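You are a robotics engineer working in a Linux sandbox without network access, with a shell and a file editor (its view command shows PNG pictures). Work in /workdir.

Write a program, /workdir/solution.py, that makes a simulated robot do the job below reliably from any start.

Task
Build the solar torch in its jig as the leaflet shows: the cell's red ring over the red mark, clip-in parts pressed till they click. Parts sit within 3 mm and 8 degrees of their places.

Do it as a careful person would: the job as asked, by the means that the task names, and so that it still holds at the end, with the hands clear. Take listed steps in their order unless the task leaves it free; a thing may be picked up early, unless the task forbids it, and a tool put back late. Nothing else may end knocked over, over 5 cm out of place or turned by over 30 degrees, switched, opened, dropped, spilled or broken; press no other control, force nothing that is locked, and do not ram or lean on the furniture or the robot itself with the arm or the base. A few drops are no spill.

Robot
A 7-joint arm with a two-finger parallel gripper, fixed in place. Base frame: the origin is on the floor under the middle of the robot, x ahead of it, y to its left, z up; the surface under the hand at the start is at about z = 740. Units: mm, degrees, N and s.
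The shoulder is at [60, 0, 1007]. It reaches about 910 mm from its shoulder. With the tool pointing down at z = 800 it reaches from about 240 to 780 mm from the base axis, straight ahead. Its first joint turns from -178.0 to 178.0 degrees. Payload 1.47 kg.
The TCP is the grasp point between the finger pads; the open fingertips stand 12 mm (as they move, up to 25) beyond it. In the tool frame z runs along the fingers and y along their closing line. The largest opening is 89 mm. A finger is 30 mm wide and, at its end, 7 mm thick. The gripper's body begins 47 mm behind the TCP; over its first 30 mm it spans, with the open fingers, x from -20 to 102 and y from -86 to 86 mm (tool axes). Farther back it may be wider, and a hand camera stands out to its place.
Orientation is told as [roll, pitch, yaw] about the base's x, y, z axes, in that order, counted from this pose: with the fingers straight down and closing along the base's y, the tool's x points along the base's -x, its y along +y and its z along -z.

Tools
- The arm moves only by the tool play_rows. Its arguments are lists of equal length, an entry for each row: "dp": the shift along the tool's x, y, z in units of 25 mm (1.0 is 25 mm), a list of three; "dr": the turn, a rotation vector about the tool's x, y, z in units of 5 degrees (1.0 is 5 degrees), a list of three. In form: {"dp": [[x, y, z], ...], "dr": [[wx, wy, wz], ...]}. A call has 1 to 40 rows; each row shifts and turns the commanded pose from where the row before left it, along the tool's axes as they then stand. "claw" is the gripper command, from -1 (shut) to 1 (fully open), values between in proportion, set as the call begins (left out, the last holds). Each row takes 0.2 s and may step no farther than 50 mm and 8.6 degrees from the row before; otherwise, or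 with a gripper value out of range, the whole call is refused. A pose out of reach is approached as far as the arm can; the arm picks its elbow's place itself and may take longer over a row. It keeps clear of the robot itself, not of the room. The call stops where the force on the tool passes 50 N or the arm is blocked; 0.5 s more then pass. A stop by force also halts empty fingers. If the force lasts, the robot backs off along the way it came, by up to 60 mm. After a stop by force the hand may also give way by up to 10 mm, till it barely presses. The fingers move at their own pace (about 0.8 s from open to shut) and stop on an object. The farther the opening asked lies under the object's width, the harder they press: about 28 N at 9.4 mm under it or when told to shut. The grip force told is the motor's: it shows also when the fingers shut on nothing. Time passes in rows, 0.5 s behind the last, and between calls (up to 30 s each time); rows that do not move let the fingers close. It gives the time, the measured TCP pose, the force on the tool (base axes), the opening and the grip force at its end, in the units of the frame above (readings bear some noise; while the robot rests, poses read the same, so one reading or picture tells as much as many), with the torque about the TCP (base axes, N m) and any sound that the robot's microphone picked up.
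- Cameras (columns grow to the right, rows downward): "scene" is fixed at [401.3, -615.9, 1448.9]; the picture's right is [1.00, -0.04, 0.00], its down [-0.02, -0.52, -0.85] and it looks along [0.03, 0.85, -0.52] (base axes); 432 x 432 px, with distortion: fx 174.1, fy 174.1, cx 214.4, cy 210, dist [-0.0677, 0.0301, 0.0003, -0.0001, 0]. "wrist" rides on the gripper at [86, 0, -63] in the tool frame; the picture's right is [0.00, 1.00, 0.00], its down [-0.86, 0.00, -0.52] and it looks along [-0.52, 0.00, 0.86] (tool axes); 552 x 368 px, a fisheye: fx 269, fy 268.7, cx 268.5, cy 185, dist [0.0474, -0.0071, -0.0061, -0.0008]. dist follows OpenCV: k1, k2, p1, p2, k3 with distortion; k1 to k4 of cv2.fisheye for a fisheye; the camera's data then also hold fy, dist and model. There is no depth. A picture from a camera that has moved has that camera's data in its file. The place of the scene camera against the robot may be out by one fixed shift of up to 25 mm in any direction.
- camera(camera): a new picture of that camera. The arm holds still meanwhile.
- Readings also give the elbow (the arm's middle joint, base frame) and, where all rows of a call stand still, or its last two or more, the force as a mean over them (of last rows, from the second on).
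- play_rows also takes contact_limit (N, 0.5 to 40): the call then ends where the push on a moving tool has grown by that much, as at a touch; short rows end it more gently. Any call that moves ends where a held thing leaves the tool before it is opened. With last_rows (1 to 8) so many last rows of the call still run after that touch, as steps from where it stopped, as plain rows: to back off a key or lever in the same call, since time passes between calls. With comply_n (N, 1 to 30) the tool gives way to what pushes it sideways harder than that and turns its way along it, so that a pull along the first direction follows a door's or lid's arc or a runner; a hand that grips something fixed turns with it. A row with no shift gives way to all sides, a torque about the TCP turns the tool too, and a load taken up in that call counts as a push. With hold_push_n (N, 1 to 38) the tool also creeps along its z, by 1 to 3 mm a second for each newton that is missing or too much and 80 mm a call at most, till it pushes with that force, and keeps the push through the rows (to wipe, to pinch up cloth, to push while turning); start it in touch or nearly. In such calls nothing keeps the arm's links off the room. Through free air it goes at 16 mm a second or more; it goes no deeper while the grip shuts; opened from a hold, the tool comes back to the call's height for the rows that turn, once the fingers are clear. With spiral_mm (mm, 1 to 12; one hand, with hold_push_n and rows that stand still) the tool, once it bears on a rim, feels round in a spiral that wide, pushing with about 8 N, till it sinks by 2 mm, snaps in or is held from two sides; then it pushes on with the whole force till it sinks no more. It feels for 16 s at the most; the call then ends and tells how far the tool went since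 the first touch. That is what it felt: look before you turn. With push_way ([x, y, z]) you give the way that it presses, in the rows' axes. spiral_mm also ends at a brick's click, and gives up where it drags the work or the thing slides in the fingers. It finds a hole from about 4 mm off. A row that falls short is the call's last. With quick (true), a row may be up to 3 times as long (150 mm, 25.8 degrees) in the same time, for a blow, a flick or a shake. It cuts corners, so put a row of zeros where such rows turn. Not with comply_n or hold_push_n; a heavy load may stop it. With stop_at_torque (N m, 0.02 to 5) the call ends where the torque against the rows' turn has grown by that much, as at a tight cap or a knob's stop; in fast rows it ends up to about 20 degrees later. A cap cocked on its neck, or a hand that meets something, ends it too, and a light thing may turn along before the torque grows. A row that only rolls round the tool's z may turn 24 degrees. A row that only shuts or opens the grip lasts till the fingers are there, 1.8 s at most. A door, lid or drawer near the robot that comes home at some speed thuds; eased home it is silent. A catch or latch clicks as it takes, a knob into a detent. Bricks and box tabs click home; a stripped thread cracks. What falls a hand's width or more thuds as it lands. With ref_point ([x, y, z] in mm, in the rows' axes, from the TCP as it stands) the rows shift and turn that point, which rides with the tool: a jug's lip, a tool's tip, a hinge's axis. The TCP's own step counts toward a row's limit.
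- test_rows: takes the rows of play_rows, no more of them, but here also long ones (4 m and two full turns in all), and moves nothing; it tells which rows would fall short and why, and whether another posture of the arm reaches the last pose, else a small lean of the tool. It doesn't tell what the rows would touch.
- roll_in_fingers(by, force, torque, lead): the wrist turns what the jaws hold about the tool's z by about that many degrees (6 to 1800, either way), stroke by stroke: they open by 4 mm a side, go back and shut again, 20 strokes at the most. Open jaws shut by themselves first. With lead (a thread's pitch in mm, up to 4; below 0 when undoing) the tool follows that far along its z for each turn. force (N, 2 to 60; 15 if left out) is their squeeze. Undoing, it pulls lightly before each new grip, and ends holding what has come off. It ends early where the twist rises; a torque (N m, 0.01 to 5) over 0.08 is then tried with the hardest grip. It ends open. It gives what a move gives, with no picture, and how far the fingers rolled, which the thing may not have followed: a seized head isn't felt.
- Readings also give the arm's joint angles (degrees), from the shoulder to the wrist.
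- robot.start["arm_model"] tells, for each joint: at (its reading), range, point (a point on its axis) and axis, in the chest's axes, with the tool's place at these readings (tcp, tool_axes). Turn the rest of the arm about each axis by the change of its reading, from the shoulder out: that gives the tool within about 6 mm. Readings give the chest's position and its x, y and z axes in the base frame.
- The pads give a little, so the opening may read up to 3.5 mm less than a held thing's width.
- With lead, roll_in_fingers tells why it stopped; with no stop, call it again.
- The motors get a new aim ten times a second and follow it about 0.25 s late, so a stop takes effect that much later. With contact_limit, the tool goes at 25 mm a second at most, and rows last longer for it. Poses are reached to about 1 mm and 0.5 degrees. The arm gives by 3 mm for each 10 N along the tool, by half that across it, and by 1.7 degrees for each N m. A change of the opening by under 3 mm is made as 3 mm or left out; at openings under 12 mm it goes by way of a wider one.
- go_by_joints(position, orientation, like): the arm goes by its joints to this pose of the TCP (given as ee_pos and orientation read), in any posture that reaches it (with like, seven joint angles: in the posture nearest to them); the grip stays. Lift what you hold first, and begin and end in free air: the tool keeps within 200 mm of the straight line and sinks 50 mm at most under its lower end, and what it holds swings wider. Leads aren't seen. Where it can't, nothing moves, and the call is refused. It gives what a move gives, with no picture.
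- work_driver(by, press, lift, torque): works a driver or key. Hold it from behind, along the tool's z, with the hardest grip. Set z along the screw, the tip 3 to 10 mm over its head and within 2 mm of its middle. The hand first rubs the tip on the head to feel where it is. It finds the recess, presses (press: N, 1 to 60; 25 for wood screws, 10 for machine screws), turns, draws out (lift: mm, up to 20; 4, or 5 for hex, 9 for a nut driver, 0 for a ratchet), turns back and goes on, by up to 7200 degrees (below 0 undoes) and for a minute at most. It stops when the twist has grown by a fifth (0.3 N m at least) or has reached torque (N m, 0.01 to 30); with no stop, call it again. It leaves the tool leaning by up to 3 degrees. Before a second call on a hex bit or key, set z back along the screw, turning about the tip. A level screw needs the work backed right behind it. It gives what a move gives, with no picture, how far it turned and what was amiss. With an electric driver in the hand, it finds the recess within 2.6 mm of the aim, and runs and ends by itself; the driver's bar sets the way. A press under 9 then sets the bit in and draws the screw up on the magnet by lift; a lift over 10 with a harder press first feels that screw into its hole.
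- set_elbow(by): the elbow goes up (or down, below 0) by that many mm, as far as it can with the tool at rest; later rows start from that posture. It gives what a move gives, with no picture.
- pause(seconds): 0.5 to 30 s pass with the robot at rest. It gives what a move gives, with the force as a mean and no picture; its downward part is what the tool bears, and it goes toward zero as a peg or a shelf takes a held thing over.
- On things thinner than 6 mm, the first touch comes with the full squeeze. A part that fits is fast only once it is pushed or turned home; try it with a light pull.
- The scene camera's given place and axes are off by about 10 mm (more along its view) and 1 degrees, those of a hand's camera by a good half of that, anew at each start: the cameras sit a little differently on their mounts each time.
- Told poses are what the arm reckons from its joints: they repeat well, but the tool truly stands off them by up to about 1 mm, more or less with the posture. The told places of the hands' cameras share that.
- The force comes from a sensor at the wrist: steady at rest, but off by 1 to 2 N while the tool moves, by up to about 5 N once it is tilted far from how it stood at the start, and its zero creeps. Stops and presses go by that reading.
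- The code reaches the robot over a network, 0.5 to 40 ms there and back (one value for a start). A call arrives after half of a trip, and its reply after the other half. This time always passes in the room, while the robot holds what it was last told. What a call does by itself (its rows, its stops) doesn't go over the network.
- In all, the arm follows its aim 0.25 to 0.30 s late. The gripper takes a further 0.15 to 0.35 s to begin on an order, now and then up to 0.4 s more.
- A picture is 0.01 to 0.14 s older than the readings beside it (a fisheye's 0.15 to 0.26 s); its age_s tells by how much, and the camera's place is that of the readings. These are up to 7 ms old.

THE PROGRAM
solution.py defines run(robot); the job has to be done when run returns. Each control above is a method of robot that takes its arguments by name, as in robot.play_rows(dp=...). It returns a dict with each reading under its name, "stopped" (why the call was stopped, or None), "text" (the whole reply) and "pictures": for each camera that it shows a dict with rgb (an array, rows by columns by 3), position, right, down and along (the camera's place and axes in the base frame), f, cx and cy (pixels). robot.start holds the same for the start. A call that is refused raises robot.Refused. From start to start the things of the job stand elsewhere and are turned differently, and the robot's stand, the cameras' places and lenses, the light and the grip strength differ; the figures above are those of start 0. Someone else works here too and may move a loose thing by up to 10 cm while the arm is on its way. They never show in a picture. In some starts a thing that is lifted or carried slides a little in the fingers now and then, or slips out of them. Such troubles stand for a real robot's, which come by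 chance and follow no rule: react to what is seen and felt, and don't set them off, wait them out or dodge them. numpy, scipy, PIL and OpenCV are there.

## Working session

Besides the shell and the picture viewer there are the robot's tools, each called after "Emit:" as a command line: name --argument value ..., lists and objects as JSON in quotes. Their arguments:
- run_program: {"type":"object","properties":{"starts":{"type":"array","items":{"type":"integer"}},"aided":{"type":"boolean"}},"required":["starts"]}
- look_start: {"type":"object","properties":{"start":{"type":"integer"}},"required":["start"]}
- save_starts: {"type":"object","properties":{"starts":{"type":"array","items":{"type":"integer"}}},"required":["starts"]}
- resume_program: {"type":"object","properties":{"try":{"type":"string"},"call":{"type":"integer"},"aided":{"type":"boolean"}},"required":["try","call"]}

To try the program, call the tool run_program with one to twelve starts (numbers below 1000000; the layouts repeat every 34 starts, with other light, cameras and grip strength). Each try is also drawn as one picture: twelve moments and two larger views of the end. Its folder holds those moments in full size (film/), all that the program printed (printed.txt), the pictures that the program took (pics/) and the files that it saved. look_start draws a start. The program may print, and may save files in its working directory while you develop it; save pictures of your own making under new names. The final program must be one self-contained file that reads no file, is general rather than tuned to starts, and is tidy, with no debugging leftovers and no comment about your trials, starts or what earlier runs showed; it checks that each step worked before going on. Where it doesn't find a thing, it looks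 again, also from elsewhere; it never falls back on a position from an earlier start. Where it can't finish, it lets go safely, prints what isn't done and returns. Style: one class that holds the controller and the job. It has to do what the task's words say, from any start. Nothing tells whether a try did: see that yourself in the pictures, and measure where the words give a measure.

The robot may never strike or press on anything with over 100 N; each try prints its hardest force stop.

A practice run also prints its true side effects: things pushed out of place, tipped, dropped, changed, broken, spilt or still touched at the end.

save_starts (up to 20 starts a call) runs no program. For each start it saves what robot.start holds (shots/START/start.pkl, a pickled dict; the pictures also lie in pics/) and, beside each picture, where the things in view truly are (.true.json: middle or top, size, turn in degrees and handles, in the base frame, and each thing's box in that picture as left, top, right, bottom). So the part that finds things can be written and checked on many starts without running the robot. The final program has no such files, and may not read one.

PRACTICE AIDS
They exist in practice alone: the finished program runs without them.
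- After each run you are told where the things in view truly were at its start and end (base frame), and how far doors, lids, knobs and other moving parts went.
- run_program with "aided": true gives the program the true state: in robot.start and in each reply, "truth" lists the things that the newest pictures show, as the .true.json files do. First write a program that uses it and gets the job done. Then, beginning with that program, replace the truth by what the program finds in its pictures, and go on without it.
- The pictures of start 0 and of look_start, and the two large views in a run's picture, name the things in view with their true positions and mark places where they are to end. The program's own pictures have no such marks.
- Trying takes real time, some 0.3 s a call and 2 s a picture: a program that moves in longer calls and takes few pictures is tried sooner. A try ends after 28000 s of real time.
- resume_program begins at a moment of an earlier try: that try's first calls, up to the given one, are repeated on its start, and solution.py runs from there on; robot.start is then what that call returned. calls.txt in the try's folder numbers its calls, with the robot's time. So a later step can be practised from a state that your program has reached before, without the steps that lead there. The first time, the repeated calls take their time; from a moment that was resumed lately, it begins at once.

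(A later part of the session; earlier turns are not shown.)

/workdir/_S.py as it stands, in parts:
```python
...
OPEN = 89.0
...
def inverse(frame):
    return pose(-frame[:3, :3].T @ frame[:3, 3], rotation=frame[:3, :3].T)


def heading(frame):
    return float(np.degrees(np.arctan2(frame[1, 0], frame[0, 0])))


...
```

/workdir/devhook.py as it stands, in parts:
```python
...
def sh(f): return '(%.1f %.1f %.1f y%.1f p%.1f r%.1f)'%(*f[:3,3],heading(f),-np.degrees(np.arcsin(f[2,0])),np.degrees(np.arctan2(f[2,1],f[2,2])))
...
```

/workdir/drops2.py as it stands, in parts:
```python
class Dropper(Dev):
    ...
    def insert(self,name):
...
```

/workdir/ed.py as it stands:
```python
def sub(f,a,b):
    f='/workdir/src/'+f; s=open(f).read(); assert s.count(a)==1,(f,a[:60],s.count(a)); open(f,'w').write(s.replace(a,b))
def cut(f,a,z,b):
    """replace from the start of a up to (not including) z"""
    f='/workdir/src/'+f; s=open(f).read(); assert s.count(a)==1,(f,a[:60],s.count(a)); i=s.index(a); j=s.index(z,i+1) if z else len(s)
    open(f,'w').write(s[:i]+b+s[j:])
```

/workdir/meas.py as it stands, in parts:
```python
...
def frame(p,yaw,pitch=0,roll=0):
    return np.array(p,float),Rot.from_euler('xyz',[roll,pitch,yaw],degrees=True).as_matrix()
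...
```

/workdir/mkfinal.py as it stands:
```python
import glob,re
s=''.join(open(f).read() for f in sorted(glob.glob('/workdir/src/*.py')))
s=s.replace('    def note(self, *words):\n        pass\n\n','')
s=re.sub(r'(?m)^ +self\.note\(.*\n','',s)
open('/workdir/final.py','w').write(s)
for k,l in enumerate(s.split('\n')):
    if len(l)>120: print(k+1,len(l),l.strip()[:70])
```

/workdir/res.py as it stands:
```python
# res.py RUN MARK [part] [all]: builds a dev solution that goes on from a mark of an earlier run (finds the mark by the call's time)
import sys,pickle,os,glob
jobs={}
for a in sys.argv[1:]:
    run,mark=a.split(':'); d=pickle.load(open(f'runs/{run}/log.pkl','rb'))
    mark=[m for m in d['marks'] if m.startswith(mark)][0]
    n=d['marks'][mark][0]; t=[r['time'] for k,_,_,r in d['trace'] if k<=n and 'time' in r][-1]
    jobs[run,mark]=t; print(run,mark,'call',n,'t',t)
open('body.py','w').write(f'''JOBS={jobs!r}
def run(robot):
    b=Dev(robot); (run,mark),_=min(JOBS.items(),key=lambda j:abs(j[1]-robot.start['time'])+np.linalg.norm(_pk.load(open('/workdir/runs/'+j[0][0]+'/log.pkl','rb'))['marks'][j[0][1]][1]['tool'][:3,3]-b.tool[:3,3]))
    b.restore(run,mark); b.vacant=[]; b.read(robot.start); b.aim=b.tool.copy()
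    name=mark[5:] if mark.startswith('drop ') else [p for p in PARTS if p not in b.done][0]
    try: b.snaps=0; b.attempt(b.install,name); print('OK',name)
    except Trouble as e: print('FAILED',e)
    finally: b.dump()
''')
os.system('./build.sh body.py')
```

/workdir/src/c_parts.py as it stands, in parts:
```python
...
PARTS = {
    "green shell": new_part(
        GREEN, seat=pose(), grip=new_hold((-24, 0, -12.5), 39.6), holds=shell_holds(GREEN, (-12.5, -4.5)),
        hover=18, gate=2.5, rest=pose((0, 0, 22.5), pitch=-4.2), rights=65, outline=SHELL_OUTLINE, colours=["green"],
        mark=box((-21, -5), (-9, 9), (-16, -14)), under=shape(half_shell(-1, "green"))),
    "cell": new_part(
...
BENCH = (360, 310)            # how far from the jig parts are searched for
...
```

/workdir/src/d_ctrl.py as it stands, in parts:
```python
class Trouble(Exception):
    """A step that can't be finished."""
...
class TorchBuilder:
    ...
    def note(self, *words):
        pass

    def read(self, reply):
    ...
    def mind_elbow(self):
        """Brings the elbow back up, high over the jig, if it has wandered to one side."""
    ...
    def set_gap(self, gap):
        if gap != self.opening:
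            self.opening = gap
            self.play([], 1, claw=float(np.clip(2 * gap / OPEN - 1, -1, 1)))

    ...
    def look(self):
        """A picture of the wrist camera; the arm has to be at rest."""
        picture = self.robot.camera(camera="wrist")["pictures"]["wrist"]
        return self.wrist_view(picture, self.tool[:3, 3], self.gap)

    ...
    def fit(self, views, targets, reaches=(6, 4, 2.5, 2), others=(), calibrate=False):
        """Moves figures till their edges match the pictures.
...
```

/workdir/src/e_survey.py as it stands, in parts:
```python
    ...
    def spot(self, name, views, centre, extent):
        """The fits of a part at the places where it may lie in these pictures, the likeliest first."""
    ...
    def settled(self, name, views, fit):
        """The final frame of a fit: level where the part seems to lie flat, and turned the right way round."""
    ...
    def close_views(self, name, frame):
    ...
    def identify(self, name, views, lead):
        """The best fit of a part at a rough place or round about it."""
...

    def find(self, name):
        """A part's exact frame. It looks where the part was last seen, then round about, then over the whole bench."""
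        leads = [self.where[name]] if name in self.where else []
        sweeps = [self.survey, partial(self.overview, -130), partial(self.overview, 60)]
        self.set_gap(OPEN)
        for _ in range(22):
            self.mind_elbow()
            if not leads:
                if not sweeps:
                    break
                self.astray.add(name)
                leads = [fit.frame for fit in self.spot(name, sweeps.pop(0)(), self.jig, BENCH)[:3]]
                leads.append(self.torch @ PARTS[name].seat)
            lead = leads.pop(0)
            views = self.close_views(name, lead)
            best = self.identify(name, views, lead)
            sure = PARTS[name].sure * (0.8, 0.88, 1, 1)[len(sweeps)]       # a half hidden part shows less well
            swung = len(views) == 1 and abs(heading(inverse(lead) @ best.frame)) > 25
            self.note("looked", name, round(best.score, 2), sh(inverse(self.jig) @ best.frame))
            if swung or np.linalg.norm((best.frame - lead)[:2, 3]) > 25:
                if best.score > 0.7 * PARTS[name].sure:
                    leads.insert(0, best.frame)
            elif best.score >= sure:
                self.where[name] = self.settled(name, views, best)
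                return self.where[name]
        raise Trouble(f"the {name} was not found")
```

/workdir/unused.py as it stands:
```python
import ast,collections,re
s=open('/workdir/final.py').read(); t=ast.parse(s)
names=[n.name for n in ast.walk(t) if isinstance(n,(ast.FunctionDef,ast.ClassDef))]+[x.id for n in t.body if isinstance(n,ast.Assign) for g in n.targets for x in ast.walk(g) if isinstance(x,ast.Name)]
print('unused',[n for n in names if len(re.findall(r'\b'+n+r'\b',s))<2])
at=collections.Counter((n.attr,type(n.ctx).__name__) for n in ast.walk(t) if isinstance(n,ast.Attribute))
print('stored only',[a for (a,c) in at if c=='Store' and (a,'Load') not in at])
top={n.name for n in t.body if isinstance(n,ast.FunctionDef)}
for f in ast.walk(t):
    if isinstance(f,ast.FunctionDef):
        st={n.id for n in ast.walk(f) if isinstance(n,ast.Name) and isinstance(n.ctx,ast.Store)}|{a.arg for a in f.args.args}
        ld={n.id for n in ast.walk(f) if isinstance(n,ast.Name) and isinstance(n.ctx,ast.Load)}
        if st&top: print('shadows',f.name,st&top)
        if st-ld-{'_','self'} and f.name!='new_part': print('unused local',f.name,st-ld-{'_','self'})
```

View /workdir/runs/073_start225/film.png

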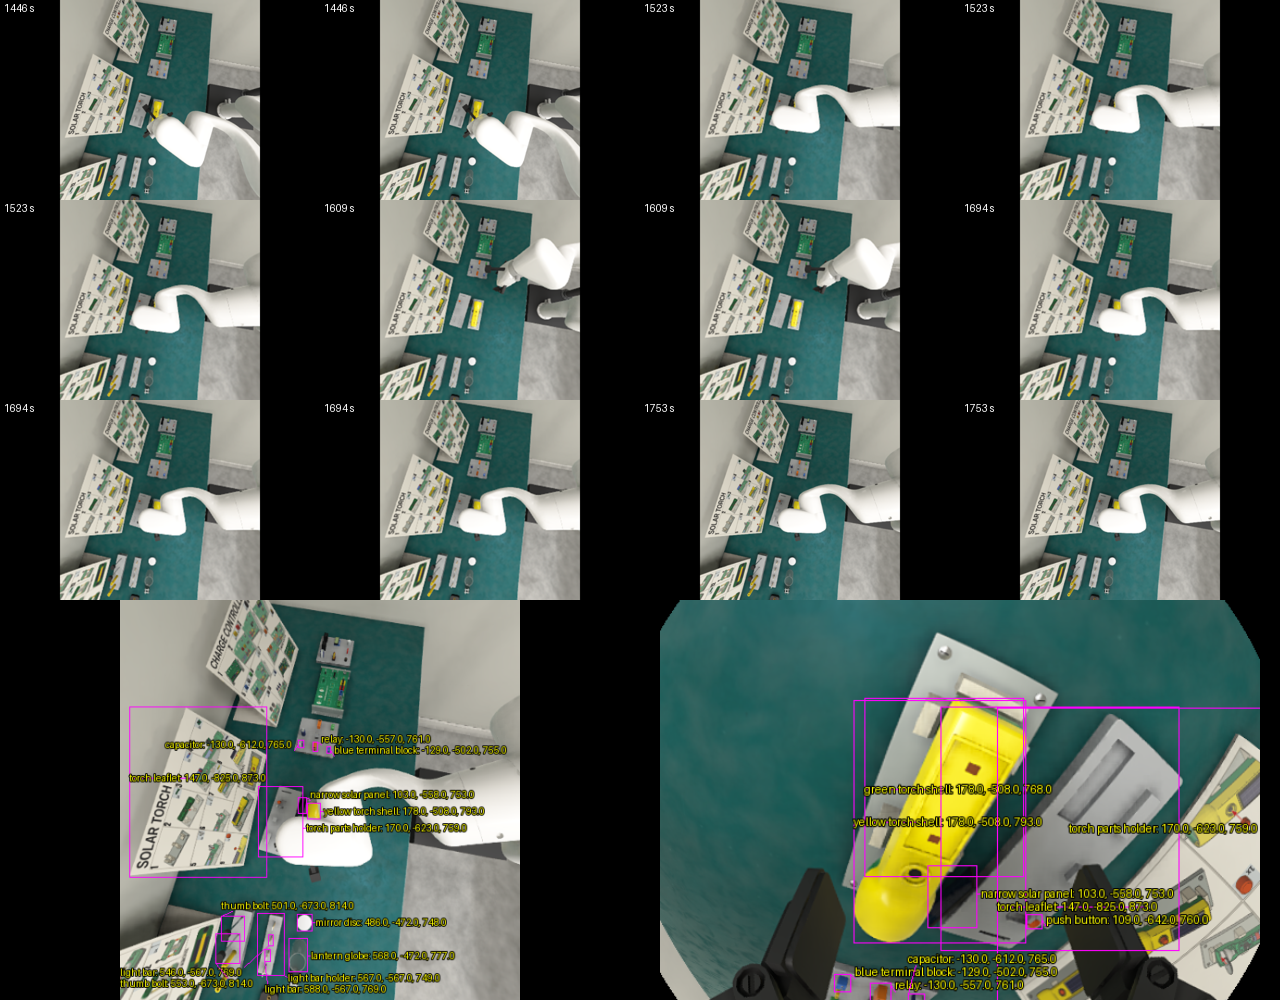

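```bash
cd /workdir && grep -n "sure" src/c_parts.py | cut -c1-200 && PYTHONPATH=. python3 - <<'E'
from ed import *
s=open('src/e_survey.py').read()
i=s.index('    def find(self, name):')
new='''    def find(self, name):
        """A part's exact frame. It looks where the part was last seen, then round about, then over the whole bench."""
        leads, looks, sure = [self.where[name]] if name in self.where else [], [], PARTS[name].sure
        sweeps = [self.survey, partial(self.overview, -130), partial(self.overview, 60)]
        self.set_gap(OPEN)
        for _ in range(22):
            self.mind_elbow()
            if not leads:
                if not sweeps:
                    break
                self.astray.add(name)
                leads = [fit.frame for fit in self.spot(name, sweeps.pop(0)(), self.jig, BENCH)[:3]]
                leads.append(self.torch @ PARTS[name].seat)
            lead = leads.pop(0)
            views = self.close_views(name, lead)
            best = self.identify(name, views, lead)
            swung = len(views) == 1 and abs(heading(inverse(lead) @ best.frame)) > 25
            self.note("looked", name, round(best.score, 2), sh(inverse(self.jig) @ best.frame))
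            if swung or np.linalg.norm((best.frame - lead)[:2, 3]) > 25:
                if best.score > 0.7 * sure:
                    leads.insert(0, best.frame)
                continue
            looks.append((views, best))
            if best.score >= sure * (0.8, 0.88, 1, 1)[len(sweeps)]:        # a half hidden part shows less well
                break
        views, best = max(looks, key=lambda look: look[1].score, default=(None, None))
        if best is None or best.score < 0.7 * sure:
            raise Trouble(f"the {name} was not found")
        self.where[name] = self.settled(name, views, best)
        return self.where[name]
'''
open('src/e_survey.py','w').write(s[:i]+new)
E
python3 res.py "067_start225:drop solar"
```

```text
114:             ledge=None, sure=0.55):
122:    sure: the share of its edges that has to be found;
148:        sure=0.66),
154:        tops=[(43.5, 8, 90)], ledge=0, sure=0.52),
159:        circles=[(-0.7, 22.7, 1), (0.7, 22.7, 1)], tops=[(87.7, 22.2, 180), (43.5, 8, 90)], ledge=0, sure=0.52),
164:        tops=[(-37, 17.4, 180)], clips=True, sure=0.5),
170:        colours=["blue", "black"], tops=[(-37, 20.3, 180)], clips=True, sure=0.62),
067_start225 drop solar panel call 590 t 1291.9
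```

```bash
cd /workdir && PYTHONPATH=. python3 - <<'E'
from ed import *
s=open('src/e_survey.py').read()
i=s.index('''                continue
            looks.append((views, best))''')
new='''            elif best.score >= sure * (0.8, 0.88, 1, 1)[len(sweeps)]:      # a half hidden part shows less well
                looks = [(views, best)]
                break
            elif best.score >= 0.75 * sure and name in self.astray:
                looks.append((views, best))
        if not looks:
            raise Trouble(f"the {name} was not found")
        self.where[name] = self.settled(name, *max(looks, key=lambda look: look[1].score))
        return self.where[name]
'''
open('src/e_survey.py','w').write(s[:i]+new)
E
tail -34 src/e_survey.py; python3 res.py "067_start225:drop solar"
```

```text
        for fit in fits:
            fit.score *= self.belonging(name, fit.frame) ** 0.25
        return max(fits, key=lambda fit: fit.score)

    def find(self, name):
        """A part's exact frame. It looks where the part was last seen, then round about, then over the whole bench."""
        leads, looks, sure = [self.where[name]] if name in self.where else [], [], PARTS[name].sure
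        sweeps = [self.survey, partial(self.overview, -130), partial(self.overview, 60)]
        self.set_gap(OPEN)
        for _ in range(22):
            self.mind_elbow()
            if not leads:
                if not sweeps:
                    break
                self.astray.add(name)
                leads = [fit.frame for fit in self.spot(name, sweeps.pop(0)(), self.jig, BENCH)[:3]]
                leads.append(self.torch @ PARTS[name].seat)
            lead = leads.pop(0)
            views = self.close_views(name, lead)
            best = self.identify(name, views, lead)
            swung = len(views) == 1 and abs(heading(inverse(lead) @ best.frame)) > 25
            self.note("looked", name, round(best.score, 2), sh(inverse(self.jig) @ best.frame))
            if swung or np.linalg.norm((best.frame - lead)[:2, 3]) > 25:
                if best.score > 0.7 * sure:
                    leads.insert(0, best.frame)
            elif best.score >= sure * (0.8, 0.88, 1, 1)[len(sweeps)]:      # a half hidden part shows less well
                looks = [(views, best)]
                break
            elif best.score >= 0.75 * sure and name in self.astray:
                looks.append((views, best))
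        if not looks:
            raise Trouble(f"the {name} was not found")
        self.where[name] = self.settled(name, *max(looks, key=lambda look: look[1].score))
        return self.where[name]
067_start225 drop solar panel call 590 t 1291.9
```

Emit:
resume_program --try "067_start225" --call 590 --aided true

```text
start 225: the program ran to its end; ended at 2002 s after 282 calls; force stops 0; side effects: none; picture: runs/074_start225/film.png
truly, at the start (base frame, mm): green torch shell middle [393.0, -569.0, 751.0], turned -107.0 degrees; switch board middle [173.0, -643.0, 769.0], turned 175.0 degrees; reflector cup middle [51.0, -558.0, 753.0], turned 170.0 degrees; torch lens middle [65.0, -625.0, 766.0], turned 175.0 degrees; torch cell middle [247.0, -605.0, 758.0], turned -5.0 degrees; yellow torch shell middle [-37.0, -614.0, 753.0], turned -97.0 degrees; narrow solar panel middle [243.0, -651.0, 764.0], turned 175.0 degrees; push button middle [109.0, -641.0, 760.0], turned -115.0 degrees; blue terminal block middle [-129.0, -502.0, 755.0], turned 180.0 degrees; relay middle [-130.0, -557.0, 761.0], turned 180.0 degrees; yellow fuse middle [-179.0, -502.0, 755.0], turned 180.0 degrees; capacitor middle [-130.0, -612.0, 765.0], turned -180.0 degrees; grey terminal block middle [-179.0, -557.0, 755.0], turned 180.0 degrees; torch parts holder middle [170.0, -622.0, 759.0], turned 175.0 degrees; component holder middle [-180.0, -557.0, 746.0], turned -180.0 degrees; green terminal block middle [-230.0, -502.0, 755.0], turned 0.0 degrees
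truly, at the end (base frame, mm): yellow torch shell middle [178.0, -507.0, 793.0], turned 180.0 degrees; narrow solar panel middle [215.0, -507.0, 799.0], turned 0.0 degrees; push button middle [109.0, -642.0, 760.0], turned -115.0 degrees; torch parts holder middle [170.0, -623.0, 759.0], turned 175.0 degrees; torch leaflet middle [147.0, -825.0, 873.0], turned -177.0 degrees; blue terminal block middle [-129.0, -502.0, 755.0], turned 180.0 degrees; relay middle [-130.0, -557.0, 761.0], turned 180.0 degrees; mirror disc middle [486.0, -472.0, 748.0], turned -180.0 degrees; capacitor middle [-130.0, -612.0, 765.0], turned -180.0 degrees; light bar middle [504.0, -567.0, 769.0], turned -180.0 degrees; thumb bolt middle [501.0, -673.0, 814.0], turned -180.0 degrees; grey terminal block middle [-179.0, -557.0, 755.0], turned 180.0 degrees; component holder middle [-180.0, -557.0, 746.0], turned -180.0 degrees; light bar middle [546.0, -567.0, 769.0], turned -180.0 degrees; capacitor middle [-180.0, -612.0, 765.0], turned 0.0 degrees; lantern globe middle [568.0, -472.0, 777.0], turned 180.0 degrees
Trying again: stopped in row 9: the held thing left the tool; the commanded pose is now the measured one.
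Trying again: stopped in row 21: the held thing left the tool; the commanded pose is now the measured one.
OK solar panel
```

```bash
cd /workdir && python3 mkfinal.py && python3 unused.py && cp final.py solution.py && cp final.py final_075.py && python3 -m py_compile solution.py && wc -l solution.py && grep -n "open(\|pickle\|truth\|note(" solution.py
```

```text
unused ['run', '__init__']
stored only []
1837 solution.py
```

Emit:
run_program --starts '[1012,1013,1014,1015,1016,1017,1018,1019,1020,1021,1022,1023]'

```text
start 1012: the program ran to its end; ended at 673 s after 332 calls; force stops 0; side effects: none; picture: runs/075_start1012/film.png
truly, at the start (base frame, mm): green torch shell middle [322.0, -548.0, 751.0], turned -101.0 degrees; switch board middle [69.0, -695.0, 769.0], turned -180.0 degrees; reflector cup middle [72.0, -463.0, 759.0], turned 86.0 degrees; torch lens middle [-40.0, -688.0, 766.0], turned -180.0 degrees; torch cell middle [139.0, -650.0, 758.0], turned 0.0 degrees; yellow torch shell middle [-69.0, -415.0, 753.0], turned 57.0 degrees; narrow solar panel middle [139.0, -696.0, 764.0], turned -180.0 degrees; push button middle [12.0, -642.0, 759.0], turned 104.0 degrees; blue terminal block middle [-179.0, -502.0, 755.0], turned 180.0 degrees; relay middle [-180.0, -557.0, 761.0], turned 180.0 degrees; yellow fuse middle [-229.0, -502.0, 755.0], turned 180.0 degrees; capacitor middle [-180.0, -612.0, 765.0], turned -180.0 degrees; grey terminal block middle [-229.0, -557.0, 755.0], turned 180.0 degrees; component holder middle [-230.0, -557.0, 746.0], turned -180.0 degrees; green terminal block middle [-280.0, -502.0, 755.0], turned 0.0 degrees; torch parts holder middle [64.0, -675.0, 759.0], turned -180.0 degrees
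truly, at the end (base frame, mm): yellow torch shell middle [127.0, -507.0, 793.0], turned 180.0 degrees; narrow solar panel middle [164.0, -507.0, 799.0], turned 179.0 degrees; push button middle [112.0, -507.0, 802.0], turned 13.0 degrees; torch parts holder middle [64.0, -675.0, 759.0], turned -180.0 degrees; torch leaflet middle [128.0, -841.0, 873.0], turned 180.0 degrees; mirror disc middle [436.0, -472.0, 748.0], turned -180.0 degrees; light bar middle [454.0, -567.0, 769.0], turned -180.0 degrees; thumb bolt middle [451.0, -673.0, 814.0], turned -180.0 degrees; component holder middle [-230.0, -557.0, 746.0], turned -180.0 degrees; light bar middle [496.0, -567.0, 769.0], turned -180.0 degrees; lantern globe middle [518.0, -472.0, 777.0], turned 180.0 degrees; thumb bolt middle [503.0, -673.0, 814.0], turned -180.0 degrees; light bar holder middle [517.0, -567.0, 749.0], turned -180.0 degrees; light bar middle [538.0, -567.0, 769.0], turned -180.0 degrees
The torch is built.

start 1013: the program ran to its end; ended at 1108 s after 486 calls; force stops 0; side effects: none; picture: runs/075_start1013/film.png
truly, at the start (base frame, mm): green torch shell middle [607.0, 303.0, 751.0], turned -9.0 degrees; switch board middle [692.0, 123.0, 769.0], turned -86.0 degrees; reflector cup middle [629.0, 7.0, 762.0], turned -179.0 degrees; torch lens middle [692.0, 13.0, 766.0], turned -86.0 degrees; torch cell middle [643.0, 190.0, 758.0], turned 94.0 degrees; yellow torch shell middle [625.0, -101.0, 753.0], turned 0.0 degrees; narrow solar panel middle [689.0, 193.0, 764.0], turned -86.0 degrees; push button middle [756.0, 31.0, 745.0], turned 13.0 degrees; blue terminal block middle [552.0, -179.0, 755.0], turned -90.0 degrees; relay middle [607.0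, -179.0, 761.0], turned -90.0 degrees; yellow fuse middle [552.0, -229.0, 755.0], turned -90.0 degrees; torch parts holder middle [672.0, 116.0, 759.0], turned -86.0 degrees; capacitor middle [662.0, -179.0, 765.0], turned -90.0 degrees; grey terminal block middle [607.0, -229.0, 755.0], turned -90.0 degrees; component holder middle [607.0, -229.0, 746.0], turned -90.0 degrees; green terminal block middle [552.0, -279.0, 755.0], turned 90.0 degrees
truly, at the end (base frame, mm): green torch shell middle [558.0, 127.0, 768.0], turned -90.0 degrees; yellow torch shell middle [558.0, 127.0, 793.0], turned -90.0 degrees; narrow solar panel middle [558.0, 164.0, 799.0], turned -90.0 degrees; push button middle [558.0, 113.0, 802.0], turned -138.0 degrees; torch parts holder middle [672.0, 116.0, 759.0], turned -86.0 degrees; torch leaflet middle [891.0, 128.0, 873.0], turned -90.0 degrees; relay middle [607.0, -179.0, 761.0], turned -90.0 degrees; mirror disc middle [522.0, 436.0, 748.0], turned -90.0 degrees; capacitor middle [662.0, -179.0, 765.0], turned -90.0 degrees; light bar middle [617.0, 455.0, 769.0], turned -90.0 degrees; thumb bolt middle [723.0, 452.0, 814.0], turned -90.0 degrees; light bar middle [617.0, 497.0, 769.0], turned -90.0 degrees; component holder middle [607.0, -229.0, 746.0], turned -90.0 degrees; lantern globe middle [522.0, 518.0, 777.0], turned -90.0 degrees; thumb bolt middle [723.0, 504.0, 814.0], turned -90.0 degrees; light bar holder middle [617.0, 518.0, 749.0], turned -90.0 degrees
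Trying again: stopped in row 7: the held thing left the tool; the commanded pose is now the measured one.
Trying again: stopped in row 14: the held thing left the tool; the commanded pose is now the measured one.
Trying again: the yellow shell has slipped.
The torch is built.

start 1014: the program ran to its end; ended at 660 s after 370 calls; force stops 0; side effects: none; picture: runs/075_start1014/film.png
truly, at the start (base frame, mm): green torch shell middle [208.0, -466.0, 751.0], turned -107.0 degrees; switch board middle [34.0, -683.0, 769.0], turned 177.0 degrees; reflector cup middle [273.0, -608.0, 753.0], turned -93.0 degrees; torch lens middle [-74.0, -668.0, 766.0], turned 177.0 degrees; torch cell middle [107.0, -642.0, 758.0], turned -3.0 degrees; yellow torch shell middle [-130.0, -437.0, 753.0], turned -132.0 degrees; narrow solar panel middle [104.0, -689.0, 764.0], turned 177.0 degrees; push button middle [-117.0, -603.0, 745.0], turned -63.0 degrees; torch parts holder middle [30.0, -662.0, 759.0], turned 177.0 degrees; torch leaflet middle [28.0, -841.0, 873.0], turned 180.0 degrees; thumb bolt middle [351.0, -673.0, 814.0], turned -180.0 degrees
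truly, at the end (base frame, mm): green torch shell middle [27.0, -507.0, 768.0], turned -180.0 degrees; switch board middle [13.0, -507.0, 786.0], turned 180.0 degrees; reflector cup middle [-30.0, -507.0, 780.0], turned 180.0 degrees; torch lens middle [120.0, -403.0, 741.0], turned -5.0 degrees; torch cell middle [67.0, -507.0, 774.0], turned -180.0 degrees; yellow torch shell middle [-130.0, -437.0, 753.0], turned -132.0 degrees; narrow solar panel middle [98.0, -729.0, 741.0], turned -179.0 degrees; push button middle [-117.0, -603.0, 745.0], turned -63.0 degrees; mirror disc middle [336.0, -472.0, 748.0], turned -180.0 degrees; torch parts holder middle [30.0, -662.0, 759.0], turned 177.0 degrees; lantern globe middle [418.0, -472.0, 777.0], turned 180.0 degrees; light bar middle [354.0, -567.0, 769.0], turned -180.0 degrees; blue terminal block middle [-279.0, -502.0, 755.0], turned 180.0 degrees; light bar middle [396.0, -567.0, 769.0], turned -180.0 degrees; relay middle [-280.0, -557.0, 761.0], turned 180.0 degrees; yellow fuse middle [-329.0, -502.0, 755.0], turned 180.0 degrees
Trying again: stopped in row 7: the held thing left the tool; the commanded pose is now the measured one.
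Trying again: stopped in row 9: the held thing left the tool; the commanded pose is now the measured one.
Trying again: a pose is out of reach.
Trying again: the lens is no longer where it was.
Trying again: a pose is out of reach.
Trying again: a pose is out of reach.
Trying again: a pose is out of reach.
Trying again: a pose is out of reach.
Trying again: a pose is out of reach.
Trying again: a pose is out of reach.
Trying again: a pose is out of reach.
Trying again: a pose is out of reach.
Trying again: a pose is out of reach.
Stopped: a step failed again and again. Not fitted: lens, yellow shell, solar panel, push button.
Trying again: a pose is out of reach.
Trying again: a pose is out of reach.
Trying again: a pose is out of reach.
Trying again: a pose is out of reach.
Trying again: a pose is out of reach.
Trying again: a pose is out of reach.
Trying again: a pose is out of reach.
Trying again: a pose is out of reach.
Trying again: a pose is out of reach.
Trying again: a pose is out of reach.
Trying again: a pose is out of reach.
Trying again: a pose is out of reach.
The hand could not be drawn clear: a step failed again and again.

start 1015: the program ran to its end; ended at 662 s after 336 calls; force stops 0; side effects: none; picture: runs/075_start1015/film.png
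truly, at the start (base frame, mm): green torch shell middle [526.0, 195.0, 751.0], turned -11.0 degrees; switch board middle [767.0, 33.0, 769.0], turned -90.0 degrees; reflector cup middle [688.0, -8.0, 753.0], turned -116.0 degrees; torch lens middle [759.0, -76.0, 766.0], turned -90.0 degrees; torch cell middle [723.0, 103.0, 758.0], turned 90.0 degrees; yellow torch shell middle [688.0, -155.0, 753.0], turned -10.0 degrees; narrow solar panel middle [769.0, 103.0, 764.0], turned -90.0 degrees; push button middle [731.0, 250.0, 745.0], turned 147.0 degrees; blue terminal block middle [602.0, -279.0, 755.0], turned -90.0 degrees; relay middle [657.0, -279.0, 761.0], turned -90.0 degrees; yellow fuse middle [602.0, -329.0, 755.0], turned -90.0 degrees; torch parts holder middle [747.0, 28.0, 759.0], turned -90.0 degrees; capacitor middle [712.0, -279.0, 765.0], turned -90.0 degrees; grey terminal block middle [657.0, -329.0, 755.0], turned -90.0 degrees; component holder middle [657.0, -329.0, 746.0], turned -90.0 degrees; green terminal block middle [602.0, -379.0, 755.0], turned 90.0 degrees
truly, at the end (base frame, mm): green torch shell middle [608.0, 28.0, 768.0], turned -90.0 degrees; yellow torch shell middle [608.0, 28.0, 793.0], turned -90.0 degrees; narrow solar panel middle [608.0, 65.0, 799.0], turned -90.0 degrees; push button middle [608.0, 13.0, 802.0], turned 41.0 degrees; torch parts holder middle [747.0, 28.0, 759.0], turned -90.0 degrees; torch leaflet middle [907.0, -97.0, 873.0], turned -90.0 degrees; mirror disc middle [572.0, 336.0, 748.0], turned -90.0 degrees; light bar middle [667.0, 355.0, 769.0], turned -90.0 degrees; thumb bolt middle [773.0, 352.0, 814.0], turned -90.0 degrees; light bar middle [667.0, 397.0, 769.0], turned -90.0 degrees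; component holder middle [657.0, -329.0, 746.0], turned -90.0 degrees; lantern globe middle [572.0, 418.0, 777.0], turned -90.0 degrees; thumb bolt middle [773.0, 404.0, 814.0], turned -90.0 degrees; light bar holder middle [667.0, 418.0, 749.0], turned -90.0 degrees; relay middle [657.0, -379.0, 761.0], turned 90.0 degrees; light bar middle [667.0, 439.0, 769.0], turned -90.0 degrees
The torch is built.

start 1016: the program ran to its end; ended at 679 s after 340 calls; force stops 0; side effects: none; picture: runs/075_start1016/film.png
truly, at the start (base frame, mm): green torch shell middle [592.0, 262.0, 751.0], turned -2.0 degrees; switch board middle [717.0, 83.0, 769.0], turned -90.0 degrees; reflector cup middle [552.0, 100.0, 761.0], turned -87.0 degrees; torch lens middle [709.0, -26.0, 766.0], turned -90.0 degrees; torch cell middle [673.0, 153.0, 758.0], turned 90.0 degrees; yellow torch shell middle [540.0, -103.0, 753.0], turned 8.0 degrees; narrow solar panel middle [719.0, 153.0, 764.0], turned -90.0 degrees; push button middle [712.0, -135.0, 745.0], turned -39.0 degrees; blue terminal block middle [552.0, -229.0, 755.0], turned -90.0 degrees; yellow fuse middle [552.0, -279.0, 755.0], turned -90.0 degrees; relay middle [607.0, -229.0, 761.0], turned -90.0 degrees; green terminal block middle [552.0, -329.0, 755.0], turned 90.0 degrees; grey terminal block middle [607.0, -279.0, 755.0], turned -90.0 degrees; capacitor middle [662.0, -229.0, 765.0], turned -90.0 degrees; component holder middle [607.0, -279.0, 746.0], turned -90.0 degrees; relay middle [607.0, -329.0, 761.0], turned 90.0 degrees
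truly, at the end (base frame, mm): green torch shell middle [557.0, 78.0, 768.0], turned -89.0 degrees; yellow torch shell middle [557.0, 78.0, 793.0], turned -89.0 degrees; narrow solar panel middle [557.0, 115.0, 799.0], turned -89.0 degrees; push button middle [557.0, 64.0, 802.0], turned -114.0 degrees; torch parts holder middle [697.0, 78.0, 759.0], turned -90.0 degrees; torch leaflet middle [882.0, -10.0, 873.0], turned -92.0 degrees; mirror disc middle [522.0, 386.0, 748.0], turned -90.0 degrees; light bar middle [617.0, 405.0, 769.0], turned -90.0 degrees; thumb bolt middle [723.0, 402.0, 814.0], turned -90.0 degrees; light bar middle [617.0, 447.0, 769.0], turned -90.0 degrees; component holder middle [607.0, -279.0, 746.0], turned -90.0 degrees; lantern globe middle [522.0, 468.0, 777.0], turned -90.0 degrees; thumb bolt middle [723.0, 454.0, 814.0], turned -90.0 degrees; light bar holder middle [617.0, 468.0, 749.0], turned -90.0 degrees; light bar middle [617.0, 489.0, 769.0], turned -90.0 degrees
The torch is built.

start 1017: the program ran to its end; ended at 1686 s after 784 calls; force stops 0; side effects: none; picture: runs/075_start1017/film.png
truly, at the start (base frame, mm): green torch shell middle [557.0, 210.0, 751.0], turned 8.0 degrees; switch board middle [785.0, -14.0, 769.0], turned -83.0 degrees; reflector cup middle [683.0, 25.0, 753.0], turned -65.0 degrees; torch lens middle [790.0, -123.0, 766.0], turned -83.0 degrees; torch cell middle [732.0, 50.0, 758.0], turned 97.0 degrees; yellow torch shell middle [525.0, -171.0, 753.0], turned 10.0 degrees; narrow solar panel middle [778.0, 56.0, 764.0], turned -83.0 degrees; torch parts holder middle [765.0, -21.0, 759.0], turned -83.0 degrees; blue terminal block middle [602.0, -279.0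, 755.0], turned -90.0 degrees; relay middle [657.0, -279.0, 761.0], turned -90.0 degrees; mirror disc middle [572.0, 336.0, 748.0], turned -90.0 degrees; capacitor middle [712.0, -279.0, 765.0], turned -90.0 degrees; yellow fuse middle [602.0, -329.0, 755.0], turned -90.0 degrees; light bar middle [667.0, 355.0, 769.0], turned -90.0 degrees; grey terminal block middle [657.0, -329.0, 755.0], turned -90.0 degrees; thumb bolt middle [773.0, 352.0, 814.0], turned -90.0 degrees
truly, at the end (base frame, mm): green torch shell middle [608.0, 28.0, 768.0], turned -90.0 degrees; switch board middle [608.0, 14.0, 786.0], turned -90.0 degrees; reflector cup middle [607.0, -32.0, 785.0], turned -63.0 degrees; torch lens middle [789.0, -123.0, 766.0], turned -83.0 degrees; torch cell middle [608.0, 68.0, 774.0], turned -89.0 degrees; yellow torch shell middle [525.0, -171.0, 753.0], turned 10.0 degrees; narrow solar panel middle [778.0, 55.0, 764.0], turned -83.0 degrees; push button middle [783.0, 216.0, 745.0], turned -174.0 degrees; torch parts holder middle [765.0, -22.0, 759.0], turned -83.0 degrees; torch leaflet middle [941.0, 28.0, 873.0], turned -90.0 degrees; capacitor middle [712.0, -279.0, 765.0], turned -90.0 degrees; relay middle [657.0, -279.0, 761.0], turned -90.0 degrees; capacitor middle [712.0, -329.0, 765.0], turned 90.0 degrees; blue terminal block middle [602.0, -279.0, 755.0], turned -90.0 degrees; grey terminal block middle [657.0, -329.0, 755.0], turned -90.0 degrees; component holder middle [657.0, -329.0, 746.0], turned -90.0 degrees
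Trying again: stopped in row 12: the held thing left the tool; the commanded pose is now the measured one.
Trying again: the switch board met something over its seat.
Trying again: the lens met something over its seat.
Trying again: stopped in row 14: the held thing left the tool; the commanded pose is now the measured one.
Trying again: stopped in row 19: the held thing left the tool; the commanded pose is now the measured one.
Trying again: the lens met something over its seat.
Trying again: the lens met something over its seat.
Trying again: the lens met something over its seat.
Trying again: stopped in row 9: the held thing left the tool; the commanded pose is now the measured one.
Trying again: the lens met something over its seat.
Trying again: the lens met something over its seat.
Trying again: the lens met something over its seat.
Trying again: the lens met something over its seat.
Trying again: the lens met something over its seat.
Stopped: a step failed again and again. Not fitted: lens, yellow shell, solar panel, push button.

start 1018: the program ran to its end; ended at 672 s after 330 calls; force stops 0; side effects: none; picture: runs/075_start1018/film.png
truly, at the start (base frame, mm): green torch shell middle [611.0, 314.0, 751.0], turned 8.0 degrees; switch board middle [717.0, 133.0, 769.0], turned -90.0 degrees; reflector cup middle [616.0, 47.0, 753.0], turned -92.0 degrees; torch lens middle [709.0, 24.0, 766.0], turned -90.0 degrees; torch cell middle [673.0, 203.0, 758.0], turned 90.0 degrees; yellow torch shell middle [531.0, -63.0, 753.0], turned 179.0 degrees; narrow solar panel middle [719.0, 203.0, 764.0], turned -90.0 degrees; push button middle [676.0, -56.0, 745.0], turned -86.0 degrees; mirror disc middle [522.0, 436.0, 748.0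], turned -90.0 degrees; lantern globe middle [522.0, 518.0, 777.0], turned -90.0 degrees; light bar middle [617.0, 455.0, 769.0], turned -90.0 degrees; thumb bolt middle [723.0, 452.0, 814.0], turned -90.0 degrees; light bar middle [617.0, 497.0, 769.0], turned -90.0 degrees; thumb bolt middle [723.0, 504.0, 814.0], turned -90.0 degrees; torch parts holder middle [697.0, 128.0, 759.0], turned -90.0 degrees
truly, at the end (base frame, mm): green torch shell middle [558.0, 128.0, 768.0], turned -90.0 degrees; torch lens middle [558.0, 53.0, 780.0], turned -90.0 degrees; yellow torch shell middle [558.0, 128.0, 793.0], turned -90.0 degrees; narrow solar panel middle [558.0, 165.0, 799.0], turned -90.0 degrees; push button middle [558.0, 113.0, 802.0], turned -176.0 degrees; torch parts holder middle [697.0, 128.0, 759.0], turned -90.0 degrees; torch leaflet middle [895.0, 135.0, 873.0], turned -91.0 degrees; blue terminal block middle [552.0, -179.0, 755.0], turned -90.0 degrees; relay middle [607.0, -179.0, 761.0], turned -90.0 degrees; mirror disc middle [522.0, 436.0, 748.0], turned -90.0 degrees; capacitor middle [662.0, -179.0, 765.0], turned -90.0 degrees; light bar middle [617.0, 455.0, 769.0], turned -90.0 degrees; thumb bolt middle [723.0, 452.0, 814.0], turned -90.0 degrees; grey terminal block middle [607.0, -229.0, 755.0], turned -90.0 degrees; light bar middle [617.0, 497.0, 769.0], turned -90.0 degrees; component holder middle [607.0, -229.0, 746.0], turned -90.0 degrees
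The torch is built.

start 1019: the program ran to its end; ended at 729 s after 370 calls; force stops 0; side effects: none; picture: runs/075_start1019/film.png
truly, at the start (base frame, mm): green torch shell middle [520.0, 256.0, 751.0], turned -19.0 degrees; switch board middle [717.0, 83.0, 769.0], turned -90.0 degrees; reflector cup middle [758.0, -71.0, 753.0], turned -109.0 degrees; torch lens middle [709.0, -26.0, 766.0], turned -90.0 degrees; torch cell middle [673.0, 153.0, 758.0], turned 90.0 degrees; yellow torch shell middle [432.0, -125.0, 753.0], turned -117.0 degrees; narrow solar panel middle [719.0, 153.0, 764.0], turned -90.0 degrees; push button middle [547.0, 91.0, 753.0], turned -96.0 degrees; torch parts holder middle [697.0, 78.0, 759.0], turned -90.0 degrees; blue terminal block middle [552.0, -229.0, 755.0], turned -90.0 degrees; relay middle [607.0, -229.0, 761.0], turned -90.0 degrees; capacitor middle [662.0, -229.0, 765.0], turned -90.0 degrees; yellow fuse middle [552.0, -279.0, 755.0], turned -90.0 degrees; grey terminal block middle [607.0, -279.0, 755.0], turned -90.0 degrees; component holder middle [607.0, -279.0, 746.0], turned -90.0 degrees; capacitor middle [662.0, -279.0, 765.0], turned 90.0 degrees
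truly, at the end (base frame, mm): green torch shell middle [557.0, 78.0, 768.0], turned -90.0 degrees; yellow torch shell middle [557.0, 78.0, 793.0], turned -90.0 degrees; narrow solar panel middle [557.0, 115.0, 799.0], turned -90.0 degrees; push button middle [557.0, 63.0, 802.0], turned 158.0 degrees; torch parts holder middle [697.0, 78.0, 759.0], turned -90.0 degrees; torch leaflet middle [889.0, 108.0, 873.0], turned -90.0 degrees; relay middle [607.0, -229.0, 761.0], turned -90.0 degrees; mirror disc middle [522.0, 386.0, 748.0], turned -90.0 degrees; capacitor middle [662.0, -229.0, 765.0], turned -90.0 degrees; light bar middle [617.0, 405.0, 769.0], turned -90.0 degrees; thumb bolt middle [723.0, 402.0, 814.0], turned -90.0 degrees; light bar middle [617.0, 447.0, 769.0], turned -90.0 degrees; component holder middle [607.0, -279.0, 746.0], turned -90.0 degrees; capacitor middle [662.0, -279.0, 765.0], turned 90.0 degrees; lantern globe middle [522.0, 468.0, 777.0], turned -90.0 degrees; thumb bolt middle [723.0, 454.0, 814.0], turned -90.0 degrees
The torch is built.

start 1020: the program ran to its end; ended at 740 s after 346 calls; force stops 0; side effects: none; picture: runs/075_start1020/film.png
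truly, at the start (base frame, mm): green torch shell middle [569.0, 182.0, 751.0], turned 8.0 degrees; switch board middle [768.0, -30.0, 769.0], turned -96.0 degrees; reflector cup middle [694.0, -26.0, 762.0], turned -161.0 degrees; torch lens middle [749.0, -137.0, 766.0], turned -96.0 degrees; torch cell middle [732.0, 45.0, 758.0], turned 84.0 degrees; yellow torch shell middle [571.0, -198.0, 753.0], turned -38.0 degrees; narrow solar panel middle [778.0, 40.0, 764.0], turned -96.0 degrees; push button middle [613.0, 20.0, 753.0], turned 174.0 degrees; mirror disc middle [572.0, 286.0, 748.0], turned -90.0 degrees
truly, at the end (base frame, mm): green torch shell middle [607.0, -22.0, 768.0], turned -90.0 degrees; torch lens middle [608.0, -98.0, 780.0], turned -90.0 degrees; yellow torch shell middle [607.0, -22.0, 793.0], turned -90.0 degrees; narrow solar panel middle [607.0, 15.0, 799.0], turned -89.0 degrees; push button middle [607.0, -37.0, 802.0], turned -97.0 degrees; torch parts holder middle [748.0, -33.0, 759.0], turned -96.0 degrees; torch leaflet middle [927.0, -52.0, 873.0], turned -88.0 degrees; blue terminal block middle [602.0, -329.0, 755.0], turned -90.0 degrees; relay middle [657.0, -329.0, 761.0], turned -90.0 degrees; mirror disc middle [572.0, 286.0, 748.0], turned -90.0 degrees; capacitor middle [712.0, -329.0, 765.0], turned -90.0 degrees; light bar middle [667.0, 305.0, 769.0], turned -90.0 degrees; thumb bolt middle [773.0, 302.0, 814.0], turned -90.0 degrees; grey terminal block middle [657.0, -379.0, 755.0], turned -90.0 degrees; light bar middle [667.0, 347.0, 769.0], turned -90.0 degrees; component holder middle [657.0, -379.0, 746.0], turned -90.0 degrees
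The torch is built.

start 1021: the program ran to its end; ended at 743 s after 366 calls; force stops 0; side effects: none; picture: runs/075_start1021/film.png
truly, at the start (base frame, mm): green torch shell middle [313.0, -536.0, 751.0], turned -92.0 degrees; switch board middle [133.0, -667.0, 769.0], turned 180.0 degrees; reflector cup middle [-24.0, -701.0, 753.0], turned 42.0 degrees; torch lens middle [24.0, -659.0, 766.0], turned 180.0 degrees; torch cell middle [203.0, -623.0, 758.0], turned 0.0 degrees; yellow torch shell middle [-81.0, -548.0, 753.0], turned -96.0 degrees; narrow solar panel middle [203.0, -669.0, 764.0], turned 180.0 degrees; push button middle [-17.0, -585.0, 745.0], turned -43.0 degrees; blue terminal block middle [-179.0, -502.0, 755.0], turned 180.0 degrees; relay middle [-180.0, -557.0, 761.0], turned 180.0 degrees; torch parts holder middle [128.0, -647.0, 759.0], turned 180.0 degrees; capacitor middle [-180.0, -612.0, 765.0], turned -180.0 degrees; yellow fuse middle [-229.0, -502.0, 755.0], turned 180.0 degrees; grey terminal block middle [-229.0, -557.0, 755.0], turned 180.0 degrees; component holder middle [-230.0, -557.0, 746.0], turned -180.0 degrees; capacitor middle [-230.0, -612.0, 765.0], turned 0.0 degrees
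truly, at the end (base frame, mm): green torch shell middle [127.0, -508.0, 768.0], turned 180.0 degrees; yellow torch shell middle [127.0, -508.0, 793.0], turned -180.0 degrees; narrow solar panel middle [164.0, -508.0, 799.0], turned -180.0 degrees; push button middle [112.0, -508.0, 802.0], turned -167.0 degrees; torch parts holder middle [128.0, -647.0, 759.0], turned 180.0 degrees; torch leaflet middle [242.0, -823.0, 873.0], turned 179.0 degrees; mirror disc middle [436.0, -472.0, 748.0], turned -180.0 degrees; light bar middle [454.0, -567.0, 769.0], turned -180.0 degrees; thumb bolt middle [451.0, -673.0, 814.0], turned -180.0 degrees; light bar middle [496.0, -567.0, 769.0], turned -180.0 degrees; lantern globe middle [518.0, -472.0, 777.0], turned 180.0 degrees; thumb bolt middle [503.0, -673.0, 814.0], turned -180.0 degrees; light bar holder middle [517.0, -567.0, 749.0], turned -180.0 degrees; light bar middle [538.0, -567.0, 769.0], turned -180.0 degrees
Trying again: the fingers did not get hold of the push button.
The torch is built.

start 1022: the program ran to its end; ended at 793 s after 390 calls; force stops 0; side effects: none; picture: runs/075_start1022/film.png
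truly, at the start (base frame, mm): green torch shell middle [264.0, -471.0, 751.0], turned -86.0 degrees; switch board middle [83.0, -681.0, 769.0], turned 178.0 degrees; reflector cup middle [105.0, -503.0, 761.0], turned -94.0 degrees; torch lens middle [-26.0, -668.0, 766.0], turned 178.0 degrees; torch cell middle [155.0, -640.0, 758.0], turned -2.0 degrees; yellow torch shell middle [-123.0, -462.0, 753.0], turned -98.0 degrees; narrow solar panel middle [153.0, -686.0, 764.0], turned 178.0 degrees; push button middle [135.0, -585.0, 745.0], turned -160.0 degrees; mirror disc middle [386.0, -472.0, 748.0], turned -180.0 degrees; lantern globe middle [468.0, -472.0, 777.0], turned 180.0 degrees; light bar middle [404.0, -567.0, 769.0], turned -180.0 degrees; lamp core middle [543.0, -472.0, 759.0], turned -172.0 degrees; light bar middle [446.0, -567.0, 769.0], turned -180.0 degrees
truly, at the end (base frame, mm): green torch shell middle [78.0, -507.0, 768.0], turned -180.0 degrees; yellow torch shell middle [78.0, -507.0, 793.0], turned 180.0 degrees; narrow solar panel middle [115.0, -507.0, 799.0], turned -180.0 degrees; push button middle [64.0, -507.0, 802.0], turned 81.0 degrees; torch parts holder middle [79.0, -661.0, 759.0], turned 177.0 degrees; torch leaflet middle [51.0, -839.0, 873.0], turned 177.0 degrees; mirror disc middle [386.0, -472.0, 748.0], turned -180.0 degrees; capacitor middle [-230.0, -612.0, 765.0], turned -180.0 degrees; light bar middle [404.0, -567.0, 769.0], turned -180.0 degrees; thumb bolt middle [401.0, -673.0, 814.0], turned -180.0 degrees; light bar middle [446.0, -567.0, 769.0], turned -180.0 degrees; component holder middle [-280.0, -557.0, 746.0], turned -180.0 degrees; capacitor middle [-280.0, -612.0, 765.0], turned 0.0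 degrees; lantern globe middle [468.0, -472.0, 777.0], turned 180.0 degrees; thumb bolt middle [453.0, -673.0, 814.0], turned -180.0 degrees; light bar holder middle [467.0, -567.0, 749.0], turned -180.0 degrees
Trying again: stopped in row 9: the held thing left the tool; the commanded pose is now the measured one.
Trying again: the push button is no longer where it was.
The torch is built.

start 1023: the program ran to its end; ended at 707 s after 355 calls; force stops 0; side effects: none; picture: runs/075_start1023/film.png
truly, at the start (base frame, mm): green torch shell middle [384.0, -478.0, 751.0], turned -86.0 degrees; switch board middle [169.0, -634.0, 769.0], turned 178.0 degrees; reflector cup middle [194.0, -448.0, 753.0], turned 4.0 degrees; torch lens middle [60.0, -622.0, 766.0], turned 178.0 degrees; torch cell middle [240.0, -591.0, 758.0], turned -2.0 degrees; yellow torch shell middle [-30.0, -625.0, 753.0], turned -75.0 degrees; narrow solar panel middle [238.0, -638.0, 764.0], turned 178.0 degrees; lantern globe middle [568.0, -472.0, 777.0], turned 180.0 degrees; mirror disc middle [486.0, -472.0, 748.0], turned -180.0 degrees; lamp core middle [643.0, -472.0, 759.0], turned -172.0 degrees; light bar middle [504.0, -567.0, 769.0], turned -180.0 degrees; light bar middle [546.0, -567.0, 769.0], turned -180.0 degrees; light bar middle [588.0, -567.0, 769.0], turned -180.0 degrees; light bar holder middle [567.0, -567.0, 749.0], turned -180.0 degrees; light bar middle [630.0, -567.0, 769.0], turned -180.0 degrees; thumb bolt middle [501.0, -673.0, 814.0], turned -180.0 degrees
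truly, at the end (base frame, mm): green torch shell middle [177.0, -507.0, 768.0], turned 180.0 degrees; yellow torch shell middle [177.0, -507.0, 793.0], turned 180.0 degrees; narrow solar panel middle [214.0, -507.0, 799.0], turned -180.0 degrees; push button middle [163.0, -506.0, 802.0], turned -106.0 degrees; torch parts holder middle [164.0, -613.0, 759.0], turned 178.0 degrees; torch leaflet middle [80.0, -824.0, 873.0], turned 180.0 degrees; blue terminal block middle [-129.0, -502.0, 755.0], turned 180.0 degrees; relay middle [-130.0, -557.0, 761.0], turned 180.0 degrees; mirror disc middle [486.0, -472.0, 748.0], turned -180.0 degrees; capacitor middle [-130.0, -612.0, 765.0], turned -180.0 degrees; light bar middle [504.0, -567.0, 769.0], turned -180.0 degrees; thumb bolt middle [501.0, -673.0, 814.0], turned -180.0 degrees; yellow fuse middle [-179.0, -502.0, 755.0], turned 180.0 degrees; grey terminal block middle [-179.0, -557.0, 755.0], turned 180.0 degrees; light bar middle [546.0, -567.0, 769.0], turned -180.0 degrees; component holder middle [-180.0, -557.0, 746.0], turned -180.0 degrees
The torch is built.
```

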